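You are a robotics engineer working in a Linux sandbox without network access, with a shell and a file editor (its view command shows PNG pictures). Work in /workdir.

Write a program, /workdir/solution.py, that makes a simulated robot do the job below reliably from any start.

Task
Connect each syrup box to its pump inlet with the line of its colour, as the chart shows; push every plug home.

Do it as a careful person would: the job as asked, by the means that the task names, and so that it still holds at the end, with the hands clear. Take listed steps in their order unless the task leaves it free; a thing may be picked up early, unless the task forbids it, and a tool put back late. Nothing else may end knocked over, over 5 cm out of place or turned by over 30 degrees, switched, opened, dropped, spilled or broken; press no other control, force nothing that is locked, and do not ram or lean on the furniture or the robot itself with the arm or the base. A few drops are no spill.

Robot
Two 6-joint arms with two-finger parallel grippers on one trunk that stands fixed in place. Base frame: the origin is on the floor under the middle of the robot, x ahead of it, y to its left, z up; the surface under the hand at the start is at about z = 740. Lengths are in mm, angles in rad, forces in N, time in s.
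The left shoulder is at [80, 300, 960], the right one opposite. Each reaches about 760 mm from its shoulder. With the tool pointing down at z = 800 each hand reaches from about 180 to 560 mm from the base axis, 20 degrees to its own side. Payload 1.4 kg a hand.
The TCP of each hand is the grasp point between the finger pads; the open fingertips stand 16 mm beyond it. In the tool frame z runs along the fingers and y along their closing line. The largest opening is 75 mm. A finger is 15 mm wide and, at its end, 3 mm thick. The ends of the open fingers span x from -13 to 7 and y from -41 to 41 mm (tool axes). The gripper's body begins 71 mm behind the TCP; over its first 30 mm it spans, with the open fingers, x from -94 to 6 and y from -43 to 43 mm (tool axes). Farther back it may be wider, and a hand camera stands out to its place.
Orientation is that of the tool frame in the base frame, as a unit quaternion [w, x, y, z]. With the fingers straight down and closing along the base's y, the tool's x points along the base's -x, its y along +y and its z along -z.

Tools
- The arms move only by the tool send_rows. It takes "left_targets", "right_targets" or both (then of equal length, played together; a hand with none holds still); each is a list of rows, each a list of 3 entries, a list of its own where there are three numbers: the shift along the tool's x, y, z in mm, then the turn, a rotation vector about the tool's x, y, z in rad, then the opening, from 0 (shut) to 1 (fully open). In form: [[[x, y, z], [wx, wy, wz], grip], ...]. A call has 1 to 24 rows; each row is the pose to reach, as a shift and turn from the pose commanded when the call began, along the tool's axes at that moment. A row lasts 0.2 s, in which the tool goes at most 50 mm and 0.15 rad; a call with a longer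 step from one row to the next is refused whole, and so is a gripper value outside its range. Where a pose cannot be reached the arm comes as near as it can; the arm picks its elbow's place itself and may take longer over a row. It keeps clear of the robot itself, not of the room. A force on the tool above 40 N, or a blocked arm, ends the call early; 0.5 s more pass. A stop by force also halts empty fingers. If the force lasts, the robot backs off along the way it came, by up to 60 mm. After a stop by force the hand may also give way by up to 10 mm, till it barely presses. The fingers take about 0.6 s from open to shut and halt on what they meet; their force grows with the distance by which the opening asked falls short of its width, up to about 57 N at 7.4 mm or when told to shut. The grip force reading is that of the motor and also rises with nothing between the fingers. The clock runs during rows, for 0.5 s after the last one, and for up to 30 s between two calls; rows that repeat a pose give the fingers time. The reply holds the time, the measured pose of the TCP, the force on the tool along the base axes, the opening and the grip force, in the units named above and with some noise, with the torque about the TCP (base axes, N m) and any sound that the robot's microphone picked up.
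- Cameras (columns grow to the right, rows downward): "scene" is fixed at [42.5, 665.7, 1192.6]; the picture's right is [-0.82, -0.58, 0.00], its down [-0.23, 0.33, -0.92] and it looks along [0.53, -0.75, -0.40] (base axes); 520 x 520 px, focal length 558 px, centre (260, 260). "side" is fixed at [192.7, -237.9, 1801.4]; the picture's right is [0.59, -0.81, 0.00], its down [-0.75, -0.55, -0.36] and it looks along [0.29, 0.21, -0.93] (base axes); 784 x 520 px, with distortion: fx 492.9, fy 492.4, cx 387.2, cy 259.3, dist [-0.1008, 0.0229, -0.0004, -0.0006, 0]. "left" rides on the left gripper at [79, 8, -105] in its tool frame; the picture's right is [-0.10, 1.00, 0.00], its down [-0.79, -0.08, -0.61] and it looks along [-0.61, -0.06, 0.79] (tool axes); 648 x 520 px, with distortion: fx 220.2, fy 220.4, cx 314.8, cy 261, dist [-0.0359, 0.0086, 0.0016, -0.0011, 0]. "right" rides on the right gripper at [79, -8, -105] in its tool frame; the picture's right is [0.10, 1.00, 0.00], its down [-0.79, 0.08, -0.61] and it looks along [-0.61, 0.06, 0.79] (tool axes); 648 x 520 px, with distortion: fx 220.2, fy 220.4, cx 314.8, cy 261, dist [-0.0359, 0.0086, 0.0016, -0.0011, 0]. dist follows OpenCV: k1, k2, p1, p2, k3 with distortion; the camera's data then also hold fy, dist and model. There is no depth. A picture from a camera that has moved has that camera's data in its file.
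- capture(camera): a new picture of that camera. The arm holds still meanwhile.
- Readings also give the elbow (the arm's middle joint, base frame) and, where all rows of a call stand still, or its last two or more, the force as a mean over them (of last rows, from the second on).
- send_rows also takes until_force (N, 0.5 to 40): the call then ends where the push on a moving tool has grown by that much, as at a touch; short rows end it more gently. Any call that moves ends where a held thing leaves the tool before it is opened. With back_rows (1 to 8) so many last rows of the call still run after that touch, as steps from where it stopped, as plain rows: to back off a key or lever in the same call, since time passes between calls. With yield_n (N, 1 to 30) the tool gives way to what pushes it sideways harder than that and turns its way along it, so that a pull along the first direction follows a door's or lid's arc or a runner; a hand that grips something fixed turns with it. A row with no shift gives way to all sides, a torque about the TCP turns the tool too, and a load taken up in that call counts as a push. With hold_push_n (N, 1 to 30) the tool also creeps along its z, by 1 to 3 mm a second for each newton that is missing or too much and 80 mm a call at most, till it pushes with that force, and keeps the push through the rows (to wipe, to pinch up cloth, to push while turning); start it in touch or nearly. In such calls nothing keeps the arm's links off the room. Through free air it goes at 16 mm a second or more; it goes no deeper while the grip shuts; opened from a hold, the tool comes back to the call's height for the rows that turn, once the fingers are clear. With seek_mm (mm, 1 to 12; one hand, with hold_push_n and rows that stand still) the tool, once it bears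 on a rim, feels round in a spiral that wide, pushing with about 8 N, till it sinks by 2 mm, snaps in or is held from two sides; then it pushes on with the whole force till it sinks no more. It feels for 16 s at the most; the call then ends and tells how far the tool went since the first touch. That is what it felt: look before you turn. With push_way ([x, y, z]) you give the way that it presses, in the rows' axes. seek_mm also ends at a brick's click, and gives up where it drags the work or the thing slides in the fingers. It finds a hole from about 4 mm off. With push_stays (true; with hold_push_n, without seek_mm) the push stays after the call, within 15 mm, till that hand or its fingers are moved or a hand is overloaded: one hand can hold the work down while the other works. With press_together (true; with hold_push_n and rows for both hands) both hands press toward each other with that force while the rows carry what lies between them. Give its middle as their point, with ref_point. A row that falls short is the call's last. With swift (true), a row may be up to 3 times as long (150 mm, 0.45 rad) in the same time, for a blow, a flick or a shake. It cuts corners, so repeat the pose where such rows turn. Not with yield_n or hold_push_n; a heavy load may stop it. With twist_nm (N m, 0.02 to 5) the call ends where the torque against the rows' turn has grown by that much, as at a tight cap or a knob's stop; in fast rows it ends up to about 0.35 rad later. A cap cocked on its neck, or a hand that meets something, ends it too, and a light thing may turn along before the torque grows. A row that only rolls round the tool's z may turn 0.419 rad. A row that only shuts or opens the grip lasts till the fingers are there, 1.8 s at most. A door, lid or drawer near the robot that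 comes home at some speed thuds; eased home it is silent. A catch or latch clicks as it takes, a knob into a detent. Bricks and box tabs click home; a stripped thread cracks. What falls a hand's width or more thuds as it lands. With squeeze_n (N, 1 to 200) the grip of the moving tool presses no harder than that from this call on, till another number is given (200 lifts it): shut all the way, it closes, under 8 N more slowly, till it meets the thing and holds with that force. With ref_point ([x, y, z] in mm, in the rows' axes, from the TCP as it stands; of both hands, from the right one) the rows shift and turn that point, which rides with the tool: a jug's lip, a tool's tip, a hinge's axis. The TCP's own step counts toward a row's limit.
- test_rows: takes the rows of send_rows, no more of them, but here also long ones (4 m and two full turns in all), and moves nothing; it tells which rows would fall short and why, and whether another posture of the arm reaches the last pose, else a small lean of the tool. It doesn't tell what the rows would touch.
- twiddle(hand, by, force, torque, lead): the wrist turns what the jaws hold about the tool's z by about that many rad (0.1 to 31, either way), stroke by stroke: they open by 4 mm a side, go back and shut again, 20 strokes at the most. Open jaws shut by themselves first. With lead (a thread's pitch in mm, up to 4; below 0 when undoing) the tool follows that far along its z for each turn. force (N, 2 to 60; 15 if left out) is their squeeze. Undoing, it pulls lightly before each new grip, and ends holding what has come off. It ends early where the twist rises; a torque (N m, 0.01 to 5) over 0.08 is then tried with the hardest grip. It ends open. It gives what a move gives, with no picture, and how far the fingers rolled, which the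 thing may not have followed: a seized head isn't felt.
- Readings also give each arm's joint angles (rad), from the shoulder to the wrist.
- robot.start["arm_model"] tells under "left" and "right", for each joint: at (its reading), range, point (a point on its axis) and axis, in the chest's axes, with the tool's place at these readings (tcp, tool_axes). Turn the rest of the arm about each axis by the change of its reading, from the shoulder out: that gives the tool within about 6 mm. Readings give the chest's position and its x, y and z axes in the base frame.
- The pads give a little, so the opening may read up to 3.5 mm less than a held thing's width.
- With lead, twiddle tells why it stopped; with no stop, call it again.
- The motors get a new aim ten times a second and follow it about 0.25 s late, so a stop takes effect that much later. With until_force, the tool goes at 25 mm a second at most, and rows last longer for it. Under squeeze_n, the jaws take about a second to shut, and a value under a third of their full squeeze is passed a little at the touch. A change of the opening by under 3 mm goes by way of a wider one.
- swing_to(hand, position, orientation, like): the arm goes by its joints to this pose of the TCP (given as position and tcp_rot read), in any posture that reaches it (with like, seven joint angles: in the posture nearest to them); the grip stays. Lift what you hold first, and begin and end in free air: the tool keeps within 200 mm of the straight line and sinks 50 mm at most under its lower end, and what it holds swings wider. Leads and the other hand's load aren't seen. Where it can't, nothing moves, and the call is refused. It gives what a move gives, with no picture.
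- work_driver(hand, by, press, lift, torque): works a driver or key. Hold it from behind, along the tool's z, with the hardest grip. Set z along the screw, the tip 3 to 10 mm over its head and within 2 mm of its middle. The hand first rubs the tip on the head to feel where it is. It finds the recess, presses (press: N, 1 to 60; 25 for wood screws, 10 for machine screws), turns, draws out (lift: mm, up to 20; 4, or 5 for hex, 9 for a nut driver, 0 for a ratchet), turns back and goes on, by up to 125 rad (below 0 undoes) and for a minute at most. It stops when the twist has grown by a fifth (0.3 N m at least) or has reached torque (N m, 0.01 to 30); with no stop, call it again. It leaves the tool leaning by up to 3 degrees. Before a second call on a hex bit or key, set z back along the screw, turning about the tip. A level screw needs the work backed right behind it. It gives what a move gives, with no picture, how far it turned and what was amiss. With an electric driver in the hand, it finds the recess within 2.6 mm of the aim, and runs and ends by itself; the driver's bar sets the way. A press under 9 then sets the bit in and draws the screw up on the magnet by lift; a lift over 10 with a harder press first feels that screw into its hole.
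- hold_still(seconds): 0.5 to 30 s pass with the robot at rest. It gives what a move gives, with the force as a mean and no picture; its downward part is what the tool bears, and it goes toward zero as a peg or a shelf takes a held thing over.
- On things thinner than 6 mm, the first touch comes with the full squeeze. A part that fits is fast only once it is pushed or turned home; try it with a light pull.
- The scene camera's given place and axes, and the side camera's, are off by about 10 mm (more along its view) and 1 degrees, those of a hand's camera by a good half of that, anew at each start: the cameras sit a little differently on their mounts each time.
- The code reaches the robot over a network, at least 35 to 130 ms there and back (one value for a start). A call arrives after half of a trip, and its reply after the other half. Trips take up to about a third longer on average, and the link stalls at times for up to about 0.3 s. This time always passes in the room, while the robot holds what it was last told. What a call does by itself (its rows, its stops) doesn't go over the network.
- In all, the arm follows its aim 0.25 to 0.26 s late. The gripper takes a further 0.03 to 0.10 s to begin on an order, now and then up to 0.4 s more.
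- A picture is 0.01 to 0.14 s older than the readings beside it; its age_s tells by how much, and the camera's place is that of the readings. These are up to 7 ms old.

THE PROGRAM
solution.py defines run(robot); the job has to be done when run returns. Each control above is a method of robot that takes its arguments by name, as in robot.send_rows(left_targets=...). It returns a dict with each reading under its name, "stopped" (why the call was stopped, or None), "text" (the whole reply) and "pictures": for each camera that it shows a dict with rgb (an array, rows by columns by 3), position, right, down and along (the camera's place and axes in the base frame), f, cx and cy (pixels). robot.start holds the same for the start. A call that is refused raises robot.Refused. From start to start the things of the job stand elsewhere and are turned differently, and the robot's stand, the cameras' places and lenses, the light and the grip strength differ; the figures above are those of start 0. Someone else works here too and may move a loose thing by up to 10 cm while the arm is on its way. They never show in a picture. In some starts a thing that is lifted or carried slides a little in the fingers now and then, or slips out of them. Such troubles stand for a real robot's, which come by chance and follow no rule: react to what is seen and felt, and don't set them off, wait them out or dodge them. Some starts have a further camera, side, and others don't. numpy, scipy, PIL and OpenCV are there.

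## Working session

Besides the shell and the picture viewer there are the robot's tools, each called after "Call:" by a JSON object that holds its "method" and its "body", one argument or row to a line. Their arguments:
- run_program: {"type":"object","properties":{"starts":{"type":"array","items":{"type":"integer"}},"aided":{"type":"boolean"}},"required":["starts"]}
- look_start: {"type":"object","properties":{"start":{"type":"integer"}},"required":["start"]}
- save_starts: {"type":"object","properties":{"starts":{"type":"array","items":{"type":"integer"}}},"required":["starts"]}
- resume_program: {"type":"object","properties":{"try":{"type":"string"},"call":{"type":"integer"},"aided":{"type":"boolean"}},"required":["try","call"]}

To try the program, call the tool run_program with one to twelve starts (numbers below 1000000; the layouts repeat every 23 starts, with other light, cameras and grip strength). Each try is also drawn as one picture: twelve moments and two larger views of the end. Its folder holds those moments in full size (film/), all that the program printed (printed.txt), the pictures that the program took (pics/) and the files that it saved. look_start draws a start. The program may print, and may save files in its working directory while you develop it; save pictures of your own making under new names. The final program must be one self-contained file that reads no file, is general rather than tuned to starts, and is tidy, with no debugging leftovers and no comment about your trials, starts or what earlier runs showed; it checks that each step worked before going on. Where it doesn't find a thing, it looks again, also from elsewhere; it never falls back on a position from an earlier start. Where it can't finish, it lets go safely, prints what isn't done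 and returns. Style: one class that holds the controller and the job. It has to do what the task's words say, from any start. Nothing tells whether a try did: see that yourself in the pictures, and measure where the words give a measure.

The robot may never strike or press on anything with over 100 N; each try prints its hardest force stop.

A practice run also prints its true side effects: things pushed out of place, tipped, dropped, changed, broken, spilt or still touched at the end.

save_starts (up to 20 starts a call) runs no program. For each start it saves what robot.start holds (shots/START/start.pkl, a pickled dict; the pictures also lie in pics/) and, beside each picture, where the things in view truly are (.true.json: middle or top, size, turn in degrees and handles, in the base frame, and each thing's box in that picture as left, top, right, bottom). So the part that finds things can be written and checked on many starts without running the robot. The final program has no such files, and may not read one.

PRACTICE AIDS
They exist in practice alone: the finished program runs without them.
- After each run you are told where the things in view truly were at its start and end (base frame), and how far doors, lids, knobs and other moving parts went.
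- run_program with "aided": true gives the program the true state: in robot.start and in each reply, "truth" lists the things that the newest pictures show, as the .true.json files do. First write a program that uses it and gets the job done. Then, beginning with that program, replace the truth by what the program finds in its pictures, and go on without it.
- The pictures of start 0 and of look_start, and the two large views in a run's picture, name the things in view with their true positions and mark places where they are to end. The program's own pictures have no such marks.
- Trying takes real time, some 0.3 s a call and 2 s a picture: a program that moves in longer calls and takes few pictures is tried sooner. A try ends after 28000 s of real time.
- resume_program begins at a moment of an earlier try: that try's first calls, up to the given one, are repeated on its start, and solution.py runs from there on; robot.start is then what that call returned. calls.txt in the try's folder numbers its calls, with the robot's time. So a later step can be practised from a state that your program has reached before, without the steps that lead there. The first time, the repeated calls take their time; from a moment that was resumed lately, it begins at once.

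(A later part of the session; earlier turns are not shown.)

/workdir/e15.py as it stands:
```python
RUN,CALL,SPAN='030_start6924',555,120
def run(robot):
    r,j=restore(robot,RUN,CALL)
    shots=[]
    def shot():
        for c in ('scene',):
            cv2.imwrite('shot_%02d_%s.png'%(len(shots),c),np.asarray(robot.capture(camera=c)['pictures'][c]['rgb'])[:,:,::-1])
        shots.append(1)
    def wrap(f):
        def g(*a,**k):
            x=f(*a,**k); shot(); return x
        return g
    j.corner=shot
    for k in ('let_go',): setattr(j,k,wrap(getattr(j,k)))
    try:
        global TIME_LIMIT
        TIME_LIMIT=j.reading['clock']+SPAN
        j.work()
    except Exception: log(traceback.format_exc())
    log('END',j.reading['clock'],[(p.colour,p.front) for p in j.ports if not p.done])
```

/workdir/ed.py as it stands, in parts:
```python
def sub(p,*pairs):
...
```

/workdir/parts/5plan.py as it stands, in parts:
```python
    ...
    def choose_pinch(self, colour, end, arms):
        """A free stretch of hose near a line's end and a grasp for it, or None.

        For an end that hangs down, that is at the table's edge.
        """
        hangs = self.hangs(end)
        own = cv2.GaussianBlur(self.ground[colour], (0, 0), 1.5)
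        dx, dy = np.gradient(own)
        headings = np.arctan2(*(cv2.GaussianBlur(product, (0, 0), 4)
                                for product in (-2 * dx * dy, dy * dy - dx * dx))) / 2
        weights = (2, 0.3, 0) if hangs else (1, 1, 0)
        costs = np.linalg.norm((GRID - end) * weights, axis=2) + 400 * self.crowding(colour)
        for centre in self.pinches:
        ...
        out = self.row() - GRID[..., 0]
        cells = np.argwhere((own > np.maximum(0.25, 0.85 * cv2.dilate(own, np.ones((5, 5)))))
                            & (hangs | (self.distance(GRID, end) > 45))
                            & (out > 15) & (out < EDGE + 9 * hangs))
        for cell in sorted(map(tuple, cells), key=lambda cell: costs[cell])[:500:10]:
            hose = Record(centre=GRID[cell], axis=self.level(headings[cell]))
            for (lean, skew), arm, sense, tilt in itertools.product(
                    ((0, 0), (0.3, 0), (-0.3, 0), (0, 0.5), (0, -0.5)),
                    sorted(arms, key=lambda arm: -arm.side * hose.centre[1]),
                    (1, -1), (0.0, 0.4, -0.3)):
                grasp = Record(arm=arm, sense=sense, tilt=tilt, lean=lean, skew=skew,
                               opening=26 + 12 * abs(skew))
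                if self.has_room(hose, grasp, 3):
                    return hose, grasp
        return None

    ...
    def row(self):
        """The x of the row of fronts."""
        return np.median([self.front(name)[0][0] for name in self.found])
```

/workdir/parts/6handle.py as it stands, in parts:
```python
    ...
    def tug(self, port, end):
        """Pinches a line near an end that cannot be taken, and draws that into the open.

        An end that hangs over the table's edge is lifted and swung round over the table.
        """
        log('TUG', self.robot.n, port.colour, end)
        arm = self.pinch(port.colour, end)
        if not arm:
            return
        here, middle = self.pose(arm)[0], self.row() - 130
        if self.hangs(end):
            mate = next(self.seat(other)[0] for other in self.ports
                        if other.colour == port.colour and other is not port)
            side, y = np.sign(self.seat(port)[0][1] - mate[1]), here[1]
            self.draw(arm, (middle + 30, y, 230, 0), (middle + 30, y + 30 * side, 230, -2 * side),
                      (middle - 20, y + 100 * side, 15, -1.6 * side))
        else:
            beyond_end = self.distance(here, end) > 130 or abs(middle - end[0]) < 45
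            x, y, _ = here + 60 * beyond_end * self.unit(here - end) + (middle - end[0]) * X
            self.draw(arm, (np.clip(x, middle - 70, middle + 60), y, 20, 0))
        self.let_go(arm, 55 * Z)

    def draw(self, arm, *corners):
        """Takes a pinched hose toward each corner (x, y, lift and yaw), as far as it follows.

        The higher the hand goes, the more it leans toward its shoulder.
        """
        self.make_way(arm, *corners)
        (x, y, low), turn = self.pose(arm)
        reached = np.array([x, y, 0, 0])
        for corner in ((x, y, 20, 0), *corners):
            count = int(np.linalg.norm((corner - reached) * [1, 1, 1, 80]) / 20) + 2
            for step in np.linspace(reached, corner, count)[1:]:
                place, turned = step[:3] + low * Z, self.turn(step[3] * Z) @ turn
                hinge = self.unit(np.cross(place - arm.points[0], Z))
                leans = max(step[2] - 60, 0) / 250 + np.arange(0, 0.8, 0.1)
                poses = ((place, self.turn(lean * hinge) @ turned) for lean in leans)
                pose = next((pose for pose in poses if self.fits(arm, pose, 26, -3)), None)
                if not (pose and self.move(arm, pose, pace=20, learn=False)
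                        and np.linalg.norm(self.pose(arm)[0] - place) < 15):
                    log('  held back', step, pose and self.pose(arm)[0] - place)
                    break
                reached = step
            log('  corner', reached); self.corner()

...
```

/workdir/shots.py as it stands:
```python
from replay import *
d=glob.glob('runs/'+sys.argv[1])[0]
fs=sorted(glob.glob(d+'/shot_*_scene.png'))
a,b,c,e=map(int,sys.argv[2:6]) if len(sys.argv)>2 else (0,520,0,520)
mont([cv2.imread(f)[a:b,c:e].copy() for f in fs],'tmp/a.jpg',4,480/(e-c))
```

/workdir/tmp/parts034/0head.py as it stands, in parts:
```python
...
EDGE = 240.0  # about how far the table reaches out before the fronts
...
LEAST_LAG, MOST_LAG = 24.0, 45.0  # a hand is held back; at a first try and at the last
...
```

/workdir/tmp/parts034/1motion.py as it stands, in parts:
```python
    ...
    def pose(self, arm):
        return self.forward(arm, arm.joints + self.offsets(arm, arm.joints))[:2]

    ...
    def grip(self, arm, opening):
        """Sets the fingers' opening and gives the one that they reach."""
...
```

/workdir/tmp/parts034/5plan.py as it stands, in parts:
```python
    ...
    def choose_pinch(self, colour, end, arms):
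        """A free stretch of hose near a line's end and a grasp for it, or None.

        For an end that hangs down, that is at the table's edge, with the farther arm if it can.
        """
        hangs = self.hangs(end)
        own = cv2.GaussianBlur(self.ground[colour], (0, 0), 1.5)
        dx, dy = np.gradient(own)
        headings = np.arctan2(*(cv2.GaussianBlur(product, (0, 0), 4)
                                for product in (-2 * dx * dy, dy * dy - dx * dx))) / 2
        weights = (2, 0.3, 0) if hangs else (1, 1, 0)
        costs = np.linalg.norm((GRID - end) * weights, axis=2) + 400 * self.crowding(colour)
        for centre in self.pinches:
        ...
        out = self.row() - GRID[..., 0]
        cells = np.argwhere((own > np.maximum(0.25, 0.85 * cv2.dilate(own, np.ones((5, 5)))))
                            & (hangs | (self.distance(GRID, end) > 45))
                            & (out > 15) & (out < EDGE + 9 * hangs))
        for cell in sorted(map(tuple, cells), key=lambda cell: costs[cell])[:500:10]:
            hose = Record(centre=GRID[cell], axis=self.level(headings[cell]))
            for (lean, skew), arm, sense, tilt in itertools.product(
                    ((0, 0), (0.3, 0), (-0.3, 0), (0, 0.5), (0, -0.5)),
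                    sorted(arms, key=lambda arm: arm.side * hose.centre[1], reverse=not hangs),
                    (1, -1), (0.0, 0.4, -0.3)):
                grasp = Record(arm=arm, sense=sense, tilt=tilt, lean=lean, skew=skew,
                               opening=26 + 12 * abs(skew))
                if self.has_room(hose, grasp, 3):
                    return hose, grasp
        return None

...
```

View /workdir/tmp/a.jpg

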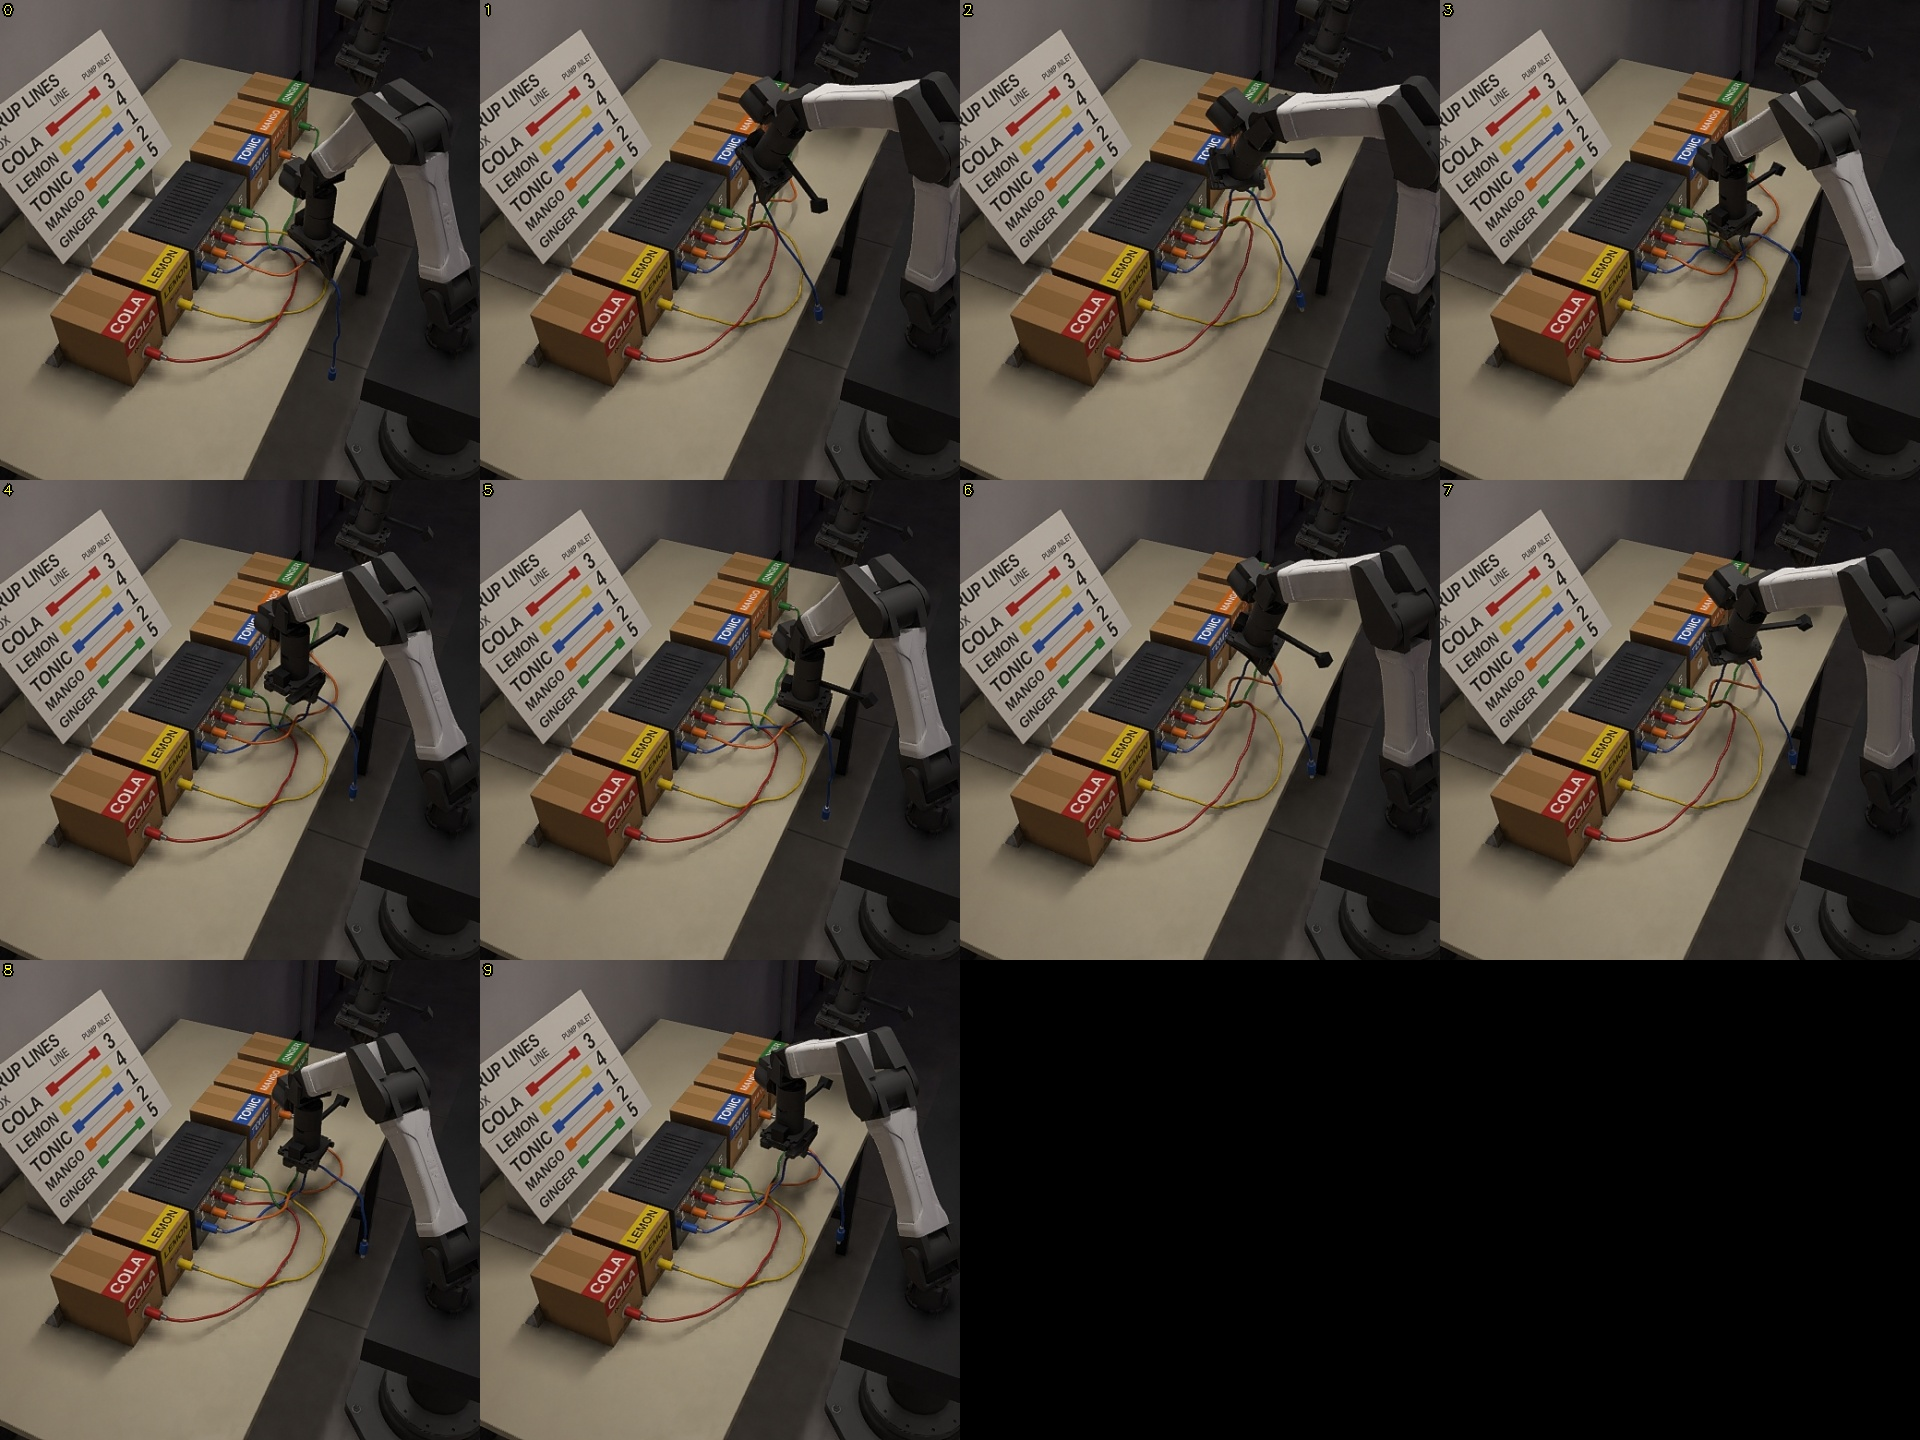

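```bash
cd /workdir && cat > /tmp/p.py <<'EOF'
import sys; sys.path.insert(0,'/workdir')
from ed import sub
sub('6handle.py',
'''            self.draw(arm, (middle + 30, y, 230, 0), (middle + 30, y + 30 * side, 230, -2 * side),
                      (middle - 20, y + 100 * side, 15, -1.6 * side))
''','''            self.draw(arm, (middle + 30, y + 40 * side, 210, -side),
                      (middle + 40, y + 120 * side, 190, -1.6 * side),
                      (middle + 20, y + 190 * side, 15, -1.4 * side))
''',
'''np.linalg.norm(self.pose(arm)[0] - place) < 15)''','''np.linalg.norm(self.pose(arm)[0] - place) < 20)''')
EOF
python3 /tmp/p.py; sed -i "1s/.*/RUN,CALL,SPAN='030_start6924',555,330/; s/j.corner=shot/pass/; s/for k in ('let_go',)/for k in ('draw','let_go')/" e15.py && ./mk.sh e15.py
```

```text
(no output)
```

Call:
{"method": "resume_program", "body": {
  "try": "030_start6924",
  "call": 555
}}

```text
start 6924: the program ran to its end; ended at 1198 s after 228 calls; force stops 0; side effects: none; picture: runs/036_start6924/film.png
truly, at the start (base frame, mm): red line middle [416.0, 26.0, 744.0]; red plug middle [420.0, 324.0, 749.0], turned 165.0 degrees; red plug middle [383.0, -270.0, 749.0], turned -17.0 degrees; yellow line middle [496.0, 115.0, 744.0]; yellow plug middle [492.0, 418.0, 749.0], turned 1.0 degrees; yellow plug middle [498.0, -186.0, 749.0], turned -180.0 degrees; blue line middle [331.0, 138.0, 744.0]; blue plug middle [324.0, 440.0, 749.0], turned 9.0 degrees; blue plug middle [338.0, -164.0, 749.0], turned 4.0 degrees; orange line middle [433.0, 233.0, 744.0]; orange plug middle [417.0, 535.0, 749.0], turned 3.0 degrees; orange plug middle [446.0, -69.0, 749.0], turned -178.0 degrees; green line middle [421.0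, 135.0, 747.0]; green plug middle [398.0, 429.0, 749.0], turned 170.0 degrees; green plug middle [528.0, -144.0, 749.0], turned 18.0 degrees; ginger syrup box middle [617.0, -295.0, 807.0], turned -91.0 degrees
truly, at the end (base frame, mm): red line middle [416.0, 279.0, 762.0]; red plug middle [533.0, 485.0, 785.0], turned -90.0 degrees; red plug middle [533.0, 162.0, 785.0], turned 92.0 degrees; yellow line middle [388.0, 217.0, 758.0]; yellow plug middle [533.0, 360.0, 785.0], turned -88.0 degrees; yellow plug middle [533.0, 116.0, 785.0], turned 91.0 degrees; blue line middle [354.0, 101.0, 711.0]; blue plug middle [532.0, 254.0, 785.0], turned -91.0 degrees; blue plug middle [266.0, 28.0, 486.0], turned 144.0 degrees; orange line middle [408.0, 40.0, 775.0]; orange plug middle [533.0, 208.0, 785.0], turned -94.0 degrees; orange plug middle [533.0, -160.0, 785.0], turned -90.0 degrees; green line middle [454.0, -50.0, 771.0]; green plug middle [533.0, 71.0, 785.0], turned -98.0 degrees; green plug middle [532.0, -293.0, 785.0], turned 87.0 degrees; tonic syrup box middle [620.0, -35.0, 807.0], turned -90.0 degrees
```

```bash
cd /workdir && cat runs/036*/log.txt | cut -c1-200; python3 shots.py '036*'
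```

```text
TUG 571 blue [270. -96. 740.]
  pinch 571 (array([286., 154., 740.]), -36, 'left', 0.0, 0, 0)
  pinch 573 (array([286., 154., 740.]), -22, 'left', 0.0, 0, 0)
  width 4.4
  corner [289.35 161.68  20.     0.  ]
  corner [433.32 121.68 210.     1.  ]
  corner [443.32  41.68 190.     1.6 ]
  corner [423.32 -28.32  15.     1.4 ]
TUG 621 blue [ 272. -146.  740.]
  pinch 621 (array([302.,  46., 740.]), -20, 'left', 0.0, 0, 0)
  pinch 623 (array([286.,  58., 740.]), 11, 'left', 0.0, 0, 0)
  width 4.1
  corner [289.    60.96  20.     0.  ]
  held back [422.15  24.04 195.38   0.92] [ -5.45  10.62 -17.37]
  corner [411.06  27.11 180.77   0.85]
  held back [427.15 -15.96 185.38   1.22] [ -2.6   14.34 -21.32]
  corner [421.79  -1.61 183.85   1.1 ]
  held back [422.32 -47.95 122.45   1.21] None
  corner [422.19 -36.36 137.8    1.18]
TUG 662 blue [ 274. -140.  740.]
  pinch 662 (array([292.,  62., 740.]), -36, 'left', 0.0, 0, 0)
  pinch 664 (array([286.,  70., 740.]), 3, 'left', 0.0, 0, 0)
  width 4.1
  corner [288.26  72.8   20.     0.  ]
  held back [422.04  35.9  195.38   0.92] [ -6.53  14.13 -22.  ]
  corner [410.89  38.98 180.77   0.85]
  held back [421.66  10.26 183.85   1.1 ] [ -4.78  17.32 -14.18]
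  corner [416.27  24.62 182.31   0.97]
  held back [419.73 -46.27  98.65   1.19] [ 0.14 18.7  -9.68]
  corner [419.15 -34.46 112.6    1.15]
TUG 705 blue [ 274. -144.  740.]
  pinch 705 (array([308.,  44., 740.]), -24, 'left', 0.0, 0, 0)
  pinch 707 (array([286.,  60., 740.]), 11, 'left', 0.0, 0, 0)
  width 3.9
  corner [287.53  63.05  20.     0.  ]
  held back [433.08  23.06 210.     1.  ] [ -9.73  12.77 -24.36]
  corner [421.89  26.14 195.38   0.92]
  held back [428.95  -1.55 193.59   1.15] [ -2.06  12.22 -19.25]
  corner [425.42  12.29 194.49   1.04]
  held back [424.25 -57.32 104.74   1.22] None
  corner [424.45 -45.72 119.7    1.19]
TUG 748 blue [ 274. -144.  740.]
  pinch 748 (array([310.,  46., 740.]), -22, 'left', 0.0, 0, 0)
  pinch 750 (array([312.,  74., 740.]), 17, 'left', 0.0, 0, 0)
  width 3.6
  corner [314.05  79.79  20.     0.  ]
  held back [414.71  45.94 180.77   0.85] [ -5.56  12.38 -17.35]
  corner [405.56  49.02 166.15   0.77]
  held back [424.29   4.4  178.08   1.18] [ -6.74  19.68 -24.25]
  corner [418.05  19.27 174.1    1.05]
  held back [418.5    7.5  159.64   1.08] [ -4.83  13.04 -16.56]
  corner [418.05  19.27 174.1    1.05]
#773   ~ heard: thud
END 1197.7 [('blue', 'blue')]
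```

View /workdir/tmp/a.jpg

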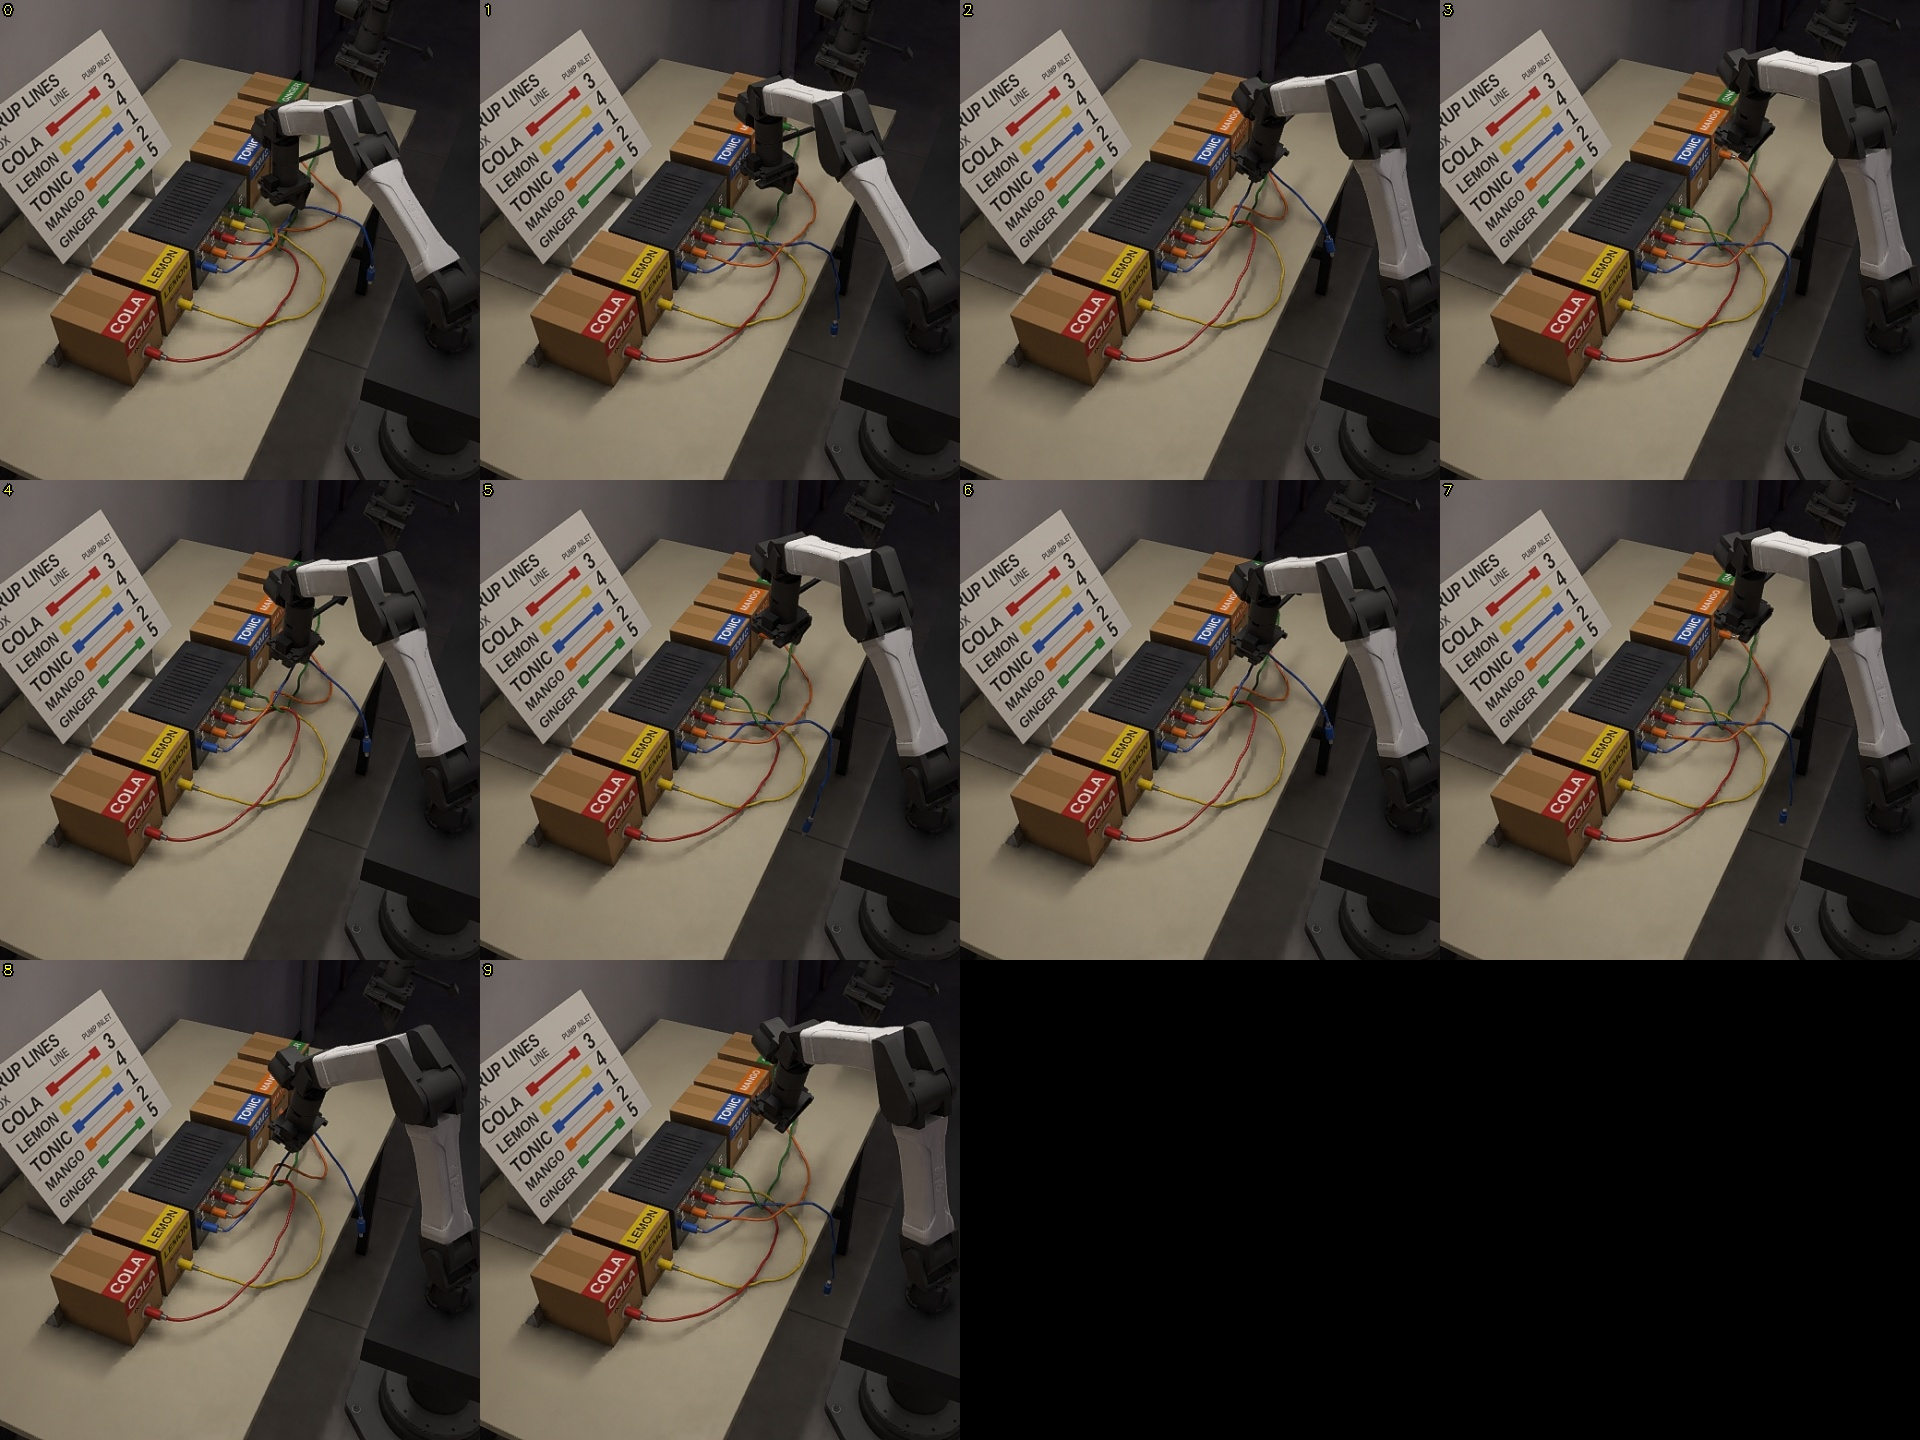

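```bash
cd /workdir && cat > /tmp/p.py <<'EOF'
import sys; sys.path.insert(0,'/workdir')
from ed import sub
sub('5plan.py',
'''        For an end that hangs down, that is at the table's edge.
''','''        For an end that hangs down, that is at the table's edge, with the farther arm if it can.
''',
'''sorted(arms, key=lambda arm: -arm.side * hose.centre[1]),''','''sorted(arms, key=lambda arm: arm.side * hose.centre[1], reverse=not hangs),''')
sub('6handle.py',
('''            side, y = np.sign(''','''        else:
            beyond_end'''),
'''            self.grip(arm, 16)
            self.draw(arm, *((self.row() - out, mate[1] + aside * arm.side, -2, -yaw * arm.side)
                             for out, aside, yaw in ((EDGE - 10, 360, 0.9), (150, 480, 1.2))))
''',
'''(np.clip(x, middle - 70, middle + 60), y, 20, 0))''','''(*here[:2], 20, 0), (np.clip(x, middle - 70, middle + 60), y, 20, 0))''',
'''for corner in ((x, y, 20, 0), *corners):''','''for corner in corners:''')
EOF
python3 /tmp/p.py; sed -i "1s/.*/RUN,CALL,SPAN='030_start6924',555,130/; s/^    pass/    j.corner=shot/; s/for k in ('draw','let_go')/for k in ('pinch','let_go')/" e15.py && ./mk.sh e15.py; grep -n "def tug" -A45 parts/6handle.py
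```

```text
154:    def tug(self, port, end):
155-        """Pinches a line near an end that cannot be taken, and draws that into the open.
156-
157-        An end that hangs over the table's edge is lifted and swung round over the table.
158-        """
159-        log('TUG', self.robot.n, port.colour, end)
160-        arm = self.pinch(port.colour, end)
161-        if not arm:
162-            return
163-        here, middle = self.pose(arm)[0], self.row() - 130
164-        if self.hangs(end):
165-            mate = next(self.seat(other)[0] for other in self.ports
166-                        if other.colour == port.colour and other is not port)
167-            self.grip(arm, 16)
168-            self.draw(arm, *((self.row() - out, mate[1] + aside * arm.side, -2, -yaw * arm.side)
169-                             for out, aside, yaw in ((EDGE - 10, 360, 0.9), (150, 480, 1.2))))
170-        else:
171-            beyond_end = self.distance(here, end) > 130 or abs(middle - end[0]) < 45
172-            x, y, _ = here + 60 * beyond_end * self.unit(here - end) + (middle - end[0]) * X
173-            self.draw(arm, (*here[:2], 20, 0), (np.clip(x, middle - 70, middle + 60), y, 20, 0))
174-        self.let_go(arm, 55 * Z)
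175-
176-    def draw(self, arm, *corners):
177-        """Takes a pinched hose toward each corner (x, y, lift and yaw), as far as it follows.
178-
179-        The higher the hand goes, the more it leans toward its shoulder.
180-        """
181-        self.make_way(arm, *corners)
182-        (x, y, low), turn = self.pose(arm)
183-        reached = np.array([x, y, 0, 0])
184-        for corner in corners:
185-            count = int(np.linalg.norm((corner - reached) * [1, 1, 1, 80]) / 20) + 2
186-            for step in np.linspace(reached, corner, count)[1:]:
187-                place, turned = step[:3] + low * Z, self.turn(step[3] * Z) @ turn
188-                hinge = self.unit(np.cross(place - arm.points[0], Z))
189-                leans = max(step[2] - 60, 0) / 250 + np.arange(0, 0.8, 0.1)
190-                poses = ((place, self.turn(lean * hinge) @ turned) for lean in leans)
191-                pose = next((pose for pose in poses if self.fits(arm, pose, 26, -3)), None)
192-                if not (pose and self.move(arm, pose, pace=20, learn=False)
193-                        and np.linalg.norm(self.pose(arm)[0] - place) < 20):
194-                    log('  held back', step, pose and self.pose(arm)[0] - place)
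195-                    break
196-                reached = step
197-            log('  corner', reached); self.corner()
198-
199-    def measure_hold(self, view, close=False):
```

Call:
{"method": "resume_program", "body": {
  "try": "030_start6924",
  "call": 555
}}

```text
start 6924: the program ran to its end; ended at 1004 s after 104 calls; force stops 0; side effects: none; picture: runs/037_start6924/film.png
truly, at the start (base frame, mm): red line middle [416.0, 26.0, 744.0]; red plug middle [420.0, 324.0, 749.0], turned 165.0 degrees; red plug middle [383.0, -270.0, 749.0], turned -17.0 degrees; yellow line middle [496.0, 115.0, 744.0]; yellow plug middle [492.0, 418.0, 749.0], turned 1.0 degrees; yellow plug middle [498.0, -186.0, 749.0], turned -180.0 degrees; blue line middle [331.0, 138.0, 744.0]; blue plug middle [324.0, 440.0, 749.0], turned 9.0 degrees; blue plug middle [338.0, -164.0, 749.0], turned 4.0 degrees; orange line middle [433.0, 233.0, 744.0]; orange plug middle [417.0, 535.0, 749.0], turned 3.0 degrees; orange plug middle [446.0, -69.0, 749.0], turned -178.0 degrees; green line middle [421.0, 135.0, 747.0]; green plug middle [398.0, 429.0, 749.0], turned 170.0 degrees; green plug middle [528.0, -144.0, 749.0], turned 18.0 degrees; ginger syrup box middle [617.0, -295.0, 807.0], turned -91.0 degrees
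truly, at the end (base frame, mm): red line middle [415.0, 281.0, 761.0]; red plug middle [533.0, 485.0, 785.0], turned -91.0 degrees; red plug middle [533.0, 162.0, 785.0], turned 94.0 degrees; yellow line middle [390.0, 210.0, 756.0]; yellow plug middle [533.0, 360.0, 785.0], turned -88.0 degrees; yellow plug middle [533.0, 116.0, 785.0], turned 92.0 degrees; blue line middle [363.0, 76.0, 725.0]; blue plug middle [532.0, 254.0, 785.0], turned -86.0 degrees; blue plug middle [262.0, 1.0, 523.0], turned -152.0 degrees; orange line middle [409.0, 52.0, 768.0]; orange plug middle [533.0, 209.0, 785.0], turned -89.0 degrees; orange plug middle [533.0, -160.0, 785.0], turned -91.0 degrees; green line middle [459.0, -49.0, 770.0]; green plug middle [533.0, 70.0, 785.0], turned -91.0 degrees; green plug middle [532.0, -293.0, 785.0], turned 87.0 degrees; syrup pump unit middle [621.0, 163.0, 800.0], turned -90.0 degrees
```

```bash
cd /workdir && cat runs/037*/log.txt | cut -c1-200; python3 shots.py '037*'
```

```text
TUG 571 blue [270. -96. 740.]
  pinch 571 (array([286., 154., 740.]), -36, 'right', 0.0, 0, 0)
  pinch 574 (array([286., 166., 740.]), 162, 'right', 0.0, 0, 0)
  width 3.8
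  held back [287.88  76.98  -0.67   0.3 ] [-8.1  18.39  0.14]
  corner [286.34  95.47  -0.53   0.24]
  held back [291.73  77.51  -0.61   0.29] [-12.78  16.55  -1.32]
  corner [286.34  95.47  -0.53   0.24]
TUG 601 blue [ 268. -140.  740.]
  pinch 601 (array([286.,  74., 740.]), -21, 'right', 0.0, 0, 0)
  pinch 604 (array([286.,  76., 740.]), 13, 'right', 0.0, 0, 0)
  width 4.2
  held back [297.75   1.69  -0.8    0.36] [ 9.09 18.71  2.67]
  corner [296.83  20.    -0.6    0.27]
  held back [321.54 -50.9   -1.     0.54] [11.56 17.2   1.92]
  corner [315.36 -33.18  -0.9    0.47]
#617   ~ right hand out of reach, approached as far as the arm can: row 1 (row 1: the arm can't take that pose from this posture; short by 0.0 mm and 0.087 rad)
TUG 634 blue [342.  -6. 740.]
  pinch 634 (array([394.,  50., 740.]), 45, 'left', 0.0, 0, 0)
  pinch 636 (array([378.,  62., 740.]), 60, 'left', 0.0, 0, 0)
  width 3.8
  corner [380.85  67.19  20.     0.  ]
  corner [441.94  67.19  20.     0.  ]
END 1004.2 [('blue', 'blue')]
```

View /workdir/tmp/a.jpg

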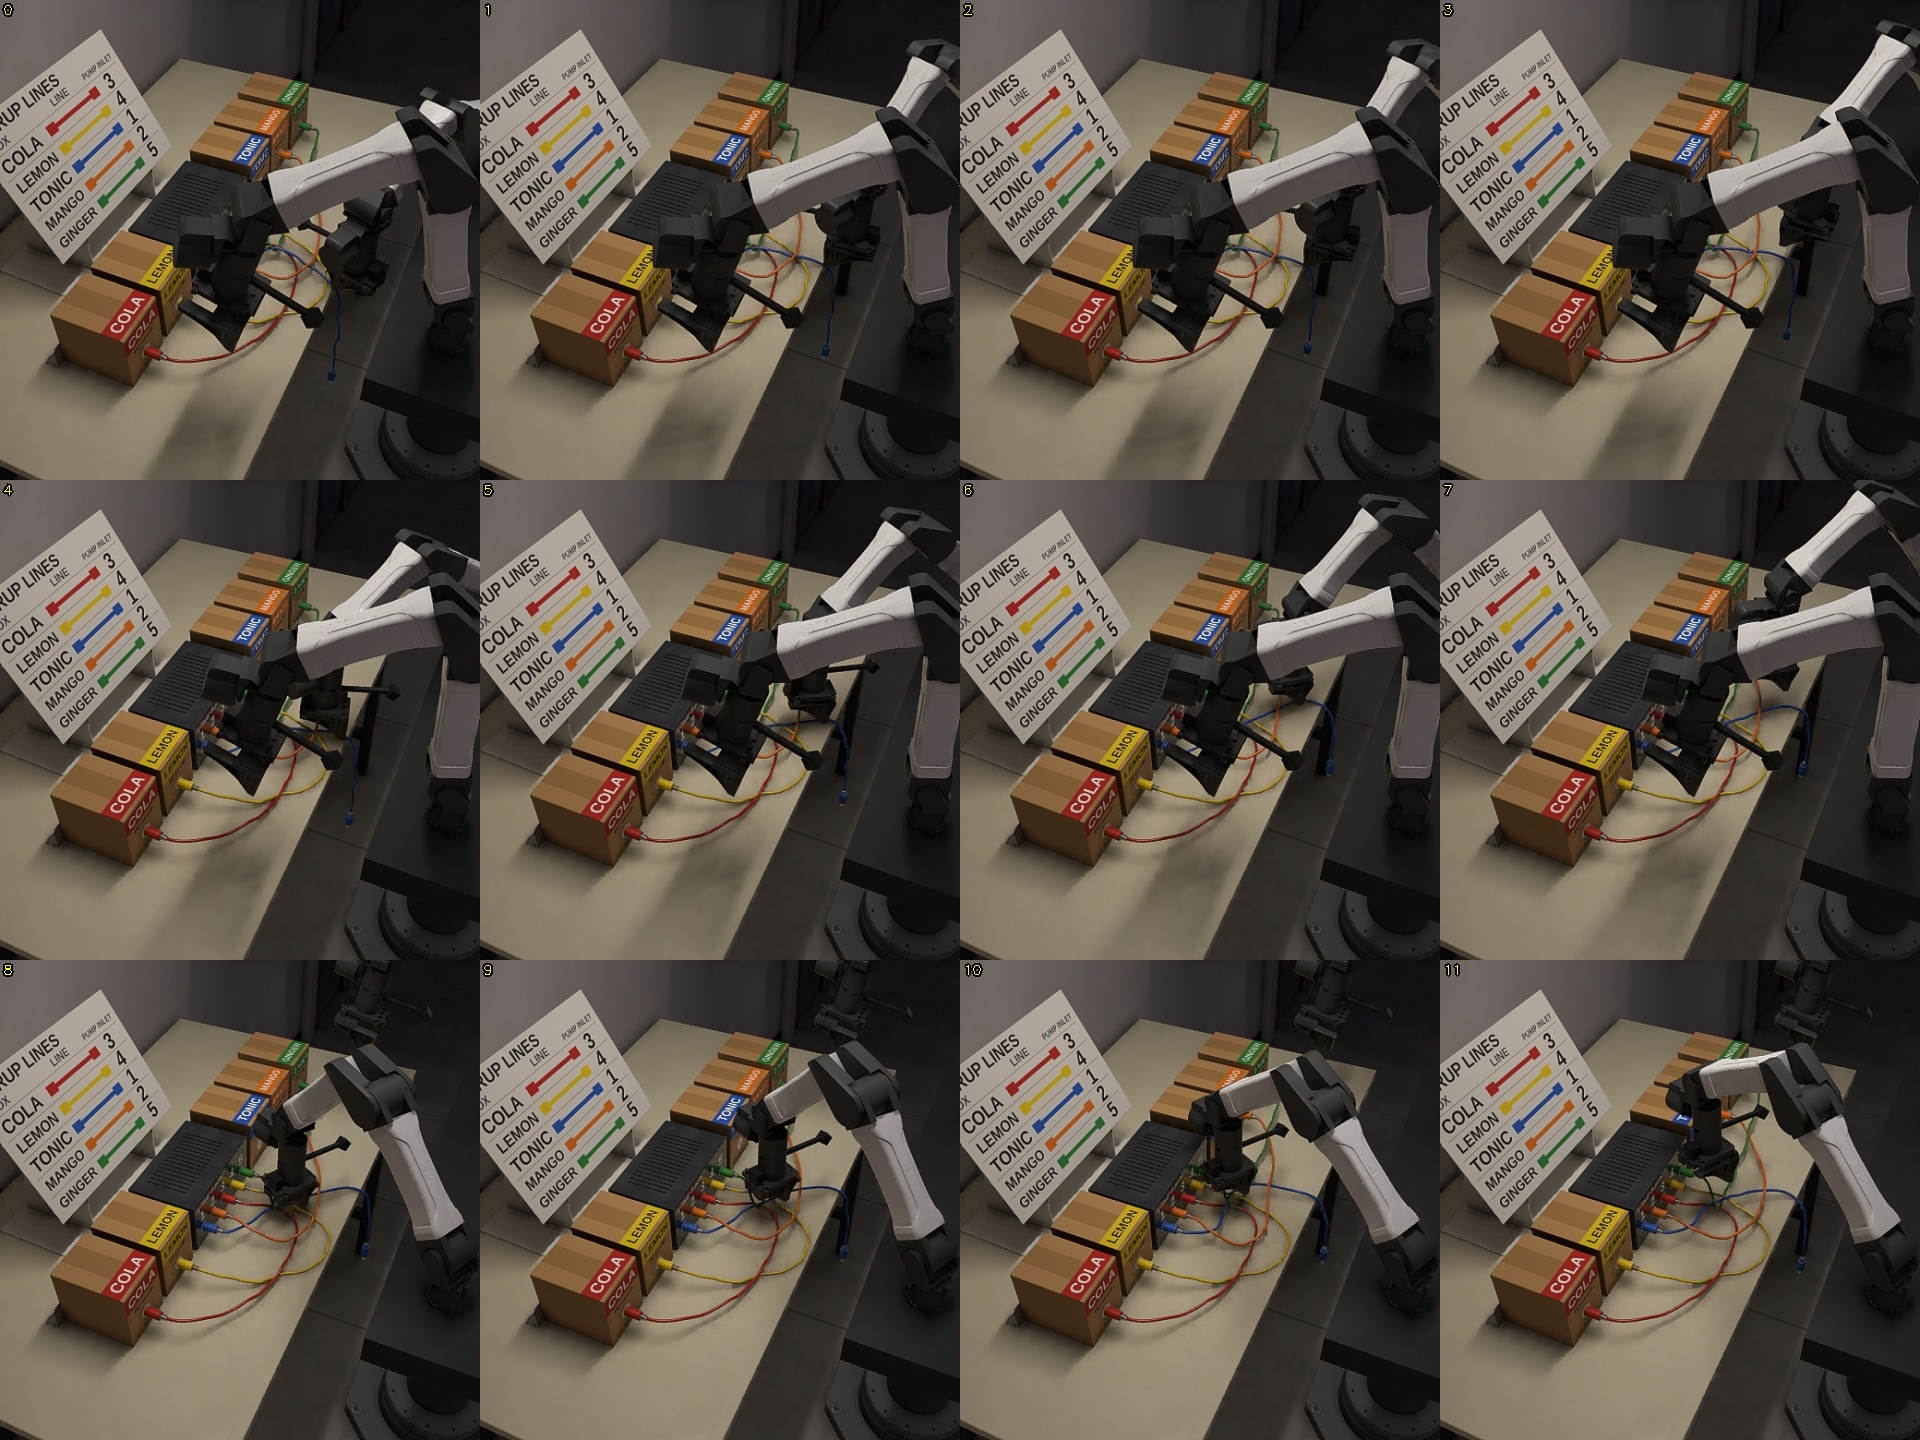

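```bash
cd /workdir && cat > /tmp/p.py <<'EOF'
import sys; sys.path.insert(0,'/workdir')
from ed import sub
sub('6handle.py',
'self.grip(arm, 16)','self.grip(arm, 26)',
'aside * arm.side, -2, -yaw','aside * arm.side, 1, -yaw',
'((EDGE - 10, 360, 0.9), (150, 480, 1.2))','((EDGE - 25, 380, 0.9), (130, 490, 1.2))',
'np.linalg.norm(self.pose(arm)[0] - place) < 20)','np.linalg.norm(self.pose(arm)[0] - place) < leash)',
'''        reached = np.array([x, y, 0, 0])
''','''        reached, leash = np.array([x, y, 0, 0]), MOST_LAG if arm.opening else 15
''')
EOF
python3 /tmp/p.py; sed -i "1s/.*/RUN,CALL,SPAN='030_start6924',555,130/" e15.py && ./mk.sh e15.py
```

```text
(no output)
```

Call:
{"method": "resume_program", "body": {
  "try": "030_start6924",
  "call": 555
}}

```text
start 6924: the program ran to its end; ended at 1043 s after 129 calls; force stops 0; side effects: none; picture: runs/038_start6924/film.png
truly, at the start (base frame, mm): red line middle [416.0, 26.0, 744.0]; red plug middle [420.0, 324.0, 749.0], turned 165.0 degrees; red plug middle [383.0, -270.0, 749.0], turned -17.0 degrees; yellow line middle [496.0, 115.0, 744.0]; yellow plug middle [492.0, 418.0, 749.0], turned 1.0 degrees; yellow plug middle [498.0, -186.0, 749.0], turned -180.0 degrees; blue line middle [331.0, 138.0, 744.0]; blue plug middle [324.0, 440.0, 749.0], turned 9.0 degrees; blue plug middle [338.0, -164.0, 749.0], turned 4.0 degrees; orange line middle [433.0, 233.0, 744.0]; orange plug middle [417.0, 535.0, 749.0], turned 3.0 degrees; orange plug middle [446.0, -69.0, 749.0], turned -178.0 degrees; green line middle [421.0, 135.0, 747.0]; green plug middle [398.0, 429.0, 749.0], turned 170.0 degrees; green plug middle [528.0, -144.0, 749.0], turned 18.0 degrees; ginger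 syrup box middle [617.0, -295.0, 807.0], turned -91.0 degrees
truly, at the end (base frame, mm): red line middle [414.0, 281.0, 761.0]; red plug middle [533.0, 485.0, 785.0], turned -91.0 degrees; red plug middle [533.0, 162.0, 785.0], turned 94.0 degrees; yellow line middle [391.0, 209.0, 755.0]; yellow plug middle [533.0, 360.0, 785.0], turned -88.0 degrees; yellow plug middle [533.0, 116.0, 785.0], turned 92.0 degrees; blue line middle [419.0, 55.0, 765.0]; blue plug middle [532.0, 254.0, 785.0], turned -85.0 degrees; blue plug middle [533.0, -35.0, 785.0], turned -89.0 degrees; orange line middle [413.0, 54.0, 761.0]; orange plug middle [533.0, 209.0, 785.0], turned -90.0 degrees; orange plug middle [533.0, -160.0, 785.0], turned -90.0 degrees; green line middle [457.0, -50.0, 769.0]; green plug middle [533.0, 71.0, 785.0], turned -92.0 degrees; green plug middle [532.0, -293.0, 785.0], turned 87.0 degrees; tonic syrup box middle [621.0, -35.0, 807.0], turned -90.0 degrees
```

```bash
cd /workdir && cat runs/038*/log.txt | cut -c1-200; python3 shots.py '038*'
```

```text
TUG 571 blue [270. -96. 740.]
  pinch 571 (array([286., 154., 740.]), -36, 'right', 0.0, 0, 0)
  pinch 574 (array([286., 166., 740.]), 162, 'right', 0.0, 0, 0)
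  width 3.6
  held back [293.67  54.46   0.38   0.34] None
  corner [291.22  72.72   0.31   0.28]
  held back [297.8   54.43   0.35   0.34] None
  corner [291.22  72.72   0.31   0.28]
TUG 600 blue [ 270. -142.  740.]
  pinch 600 (array([286.,  74., 740.]), -19, 'right', 0.0, 0, 0)
  pinch 603 (array([286.,  76., 740.]), 14, 'right', 0.0, 0, 0)
  width 4.2
  corner [ 318.13 -128.41    1.      0.9 ]
  corner [ 403.13 -238.41    1.      1.2 ]
   ? blue blue [ 433. -290.  749.] -70 1.4 ('right', 1, 42) lean0 sk0 o33 direct 0.0 5.0
HANDLE 634 984.4 blue blue ('right', 1, 42) lean0 sk0 o33 direct 0.0
 look_for 637 0.14 [(array([ 1.25,  0.13, -0.57]), -71, np.float64(1.25), np.float64(0.67))]
  cover 0.0
  clasp 641 ('right', 1, 42) lean0 sk0 o33 direct 0.0 -3.0 [-1.06  1.97  2.21] width 16.4
 present 650 True [533.92 -36.96   0.  ] held [-8.8  -0.   17.84] 42.3
  hold 650 [ 0.   0.  -0.4] [0.8 0. ] 0.98
  gap 11 653 True [-10.29  -1.84   3.47] [ 1.82  3.73 -4.36  1.97 -3.04  1.99]
  gap 5 655 True [-5.51 -0.05  0.66] [ 1.62  4.07 -8.61  7.   -3.02  1.08]
  hold 655 [0. 0. 0.] [0. 0.] 1.22
  peck 656 [0.  1.6] [2.86 1.05 0.98]
   F 3.0 [ 0.88 -0.03  2.18] [-6.1, -2.3, 0.2] False
   F 6.5 [ 2.04 -1.57  2.28] [-10.9, -2.4, 0.7] False
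   F 10.0 [ 3.33 -2.86  3.05] [-12.0, -1.6, 1.7] False
  peck 661 [-0.61 -0.6 ] [ 0.13  0.72 -3.04]
   F 3.0 [ 0.7  -0.28 -3.23] [-4.2, -1.2, -0.3] False
   F 6.5 [ 2.03 -1.66 -2.26] [-6.6, -0.2, 0.0] False
   F 10.0 [ 2.8  -3.1  -1.84] [-11.1, -1.8, 0.1] False
  peck 666 [-0.93  4.1 ] [ 1.26 -0.79 -0.03]
   F 3.0 [ 0.82 -1.61  1.02] [-3.7, -0.6, -0.8] False
   F 6.5 [ 2.05 -3.14  1.9 ] [-6.3, -1.2, -1.9] False
   F 10.0 [ 8.46 -3.85  1.92] [-6.8, -1.8, -3.5] False
   F 10.0 [11.91 -3.99  1.61] [-11.5, -2.8, -1.3] False
#671   ~ heard: snap
   hard 671 [-23.2, -3.4, 0.9] [-22.06, -3.39, 0.25] [ 8.86 -4.59 -0.71] [-0.55 -0.   -1.23]
   F 18.0 [16.17 -1.35  0.14] [-3.8, 0.9, 3.6] True
 DONE 675
END 1043.3 []
```

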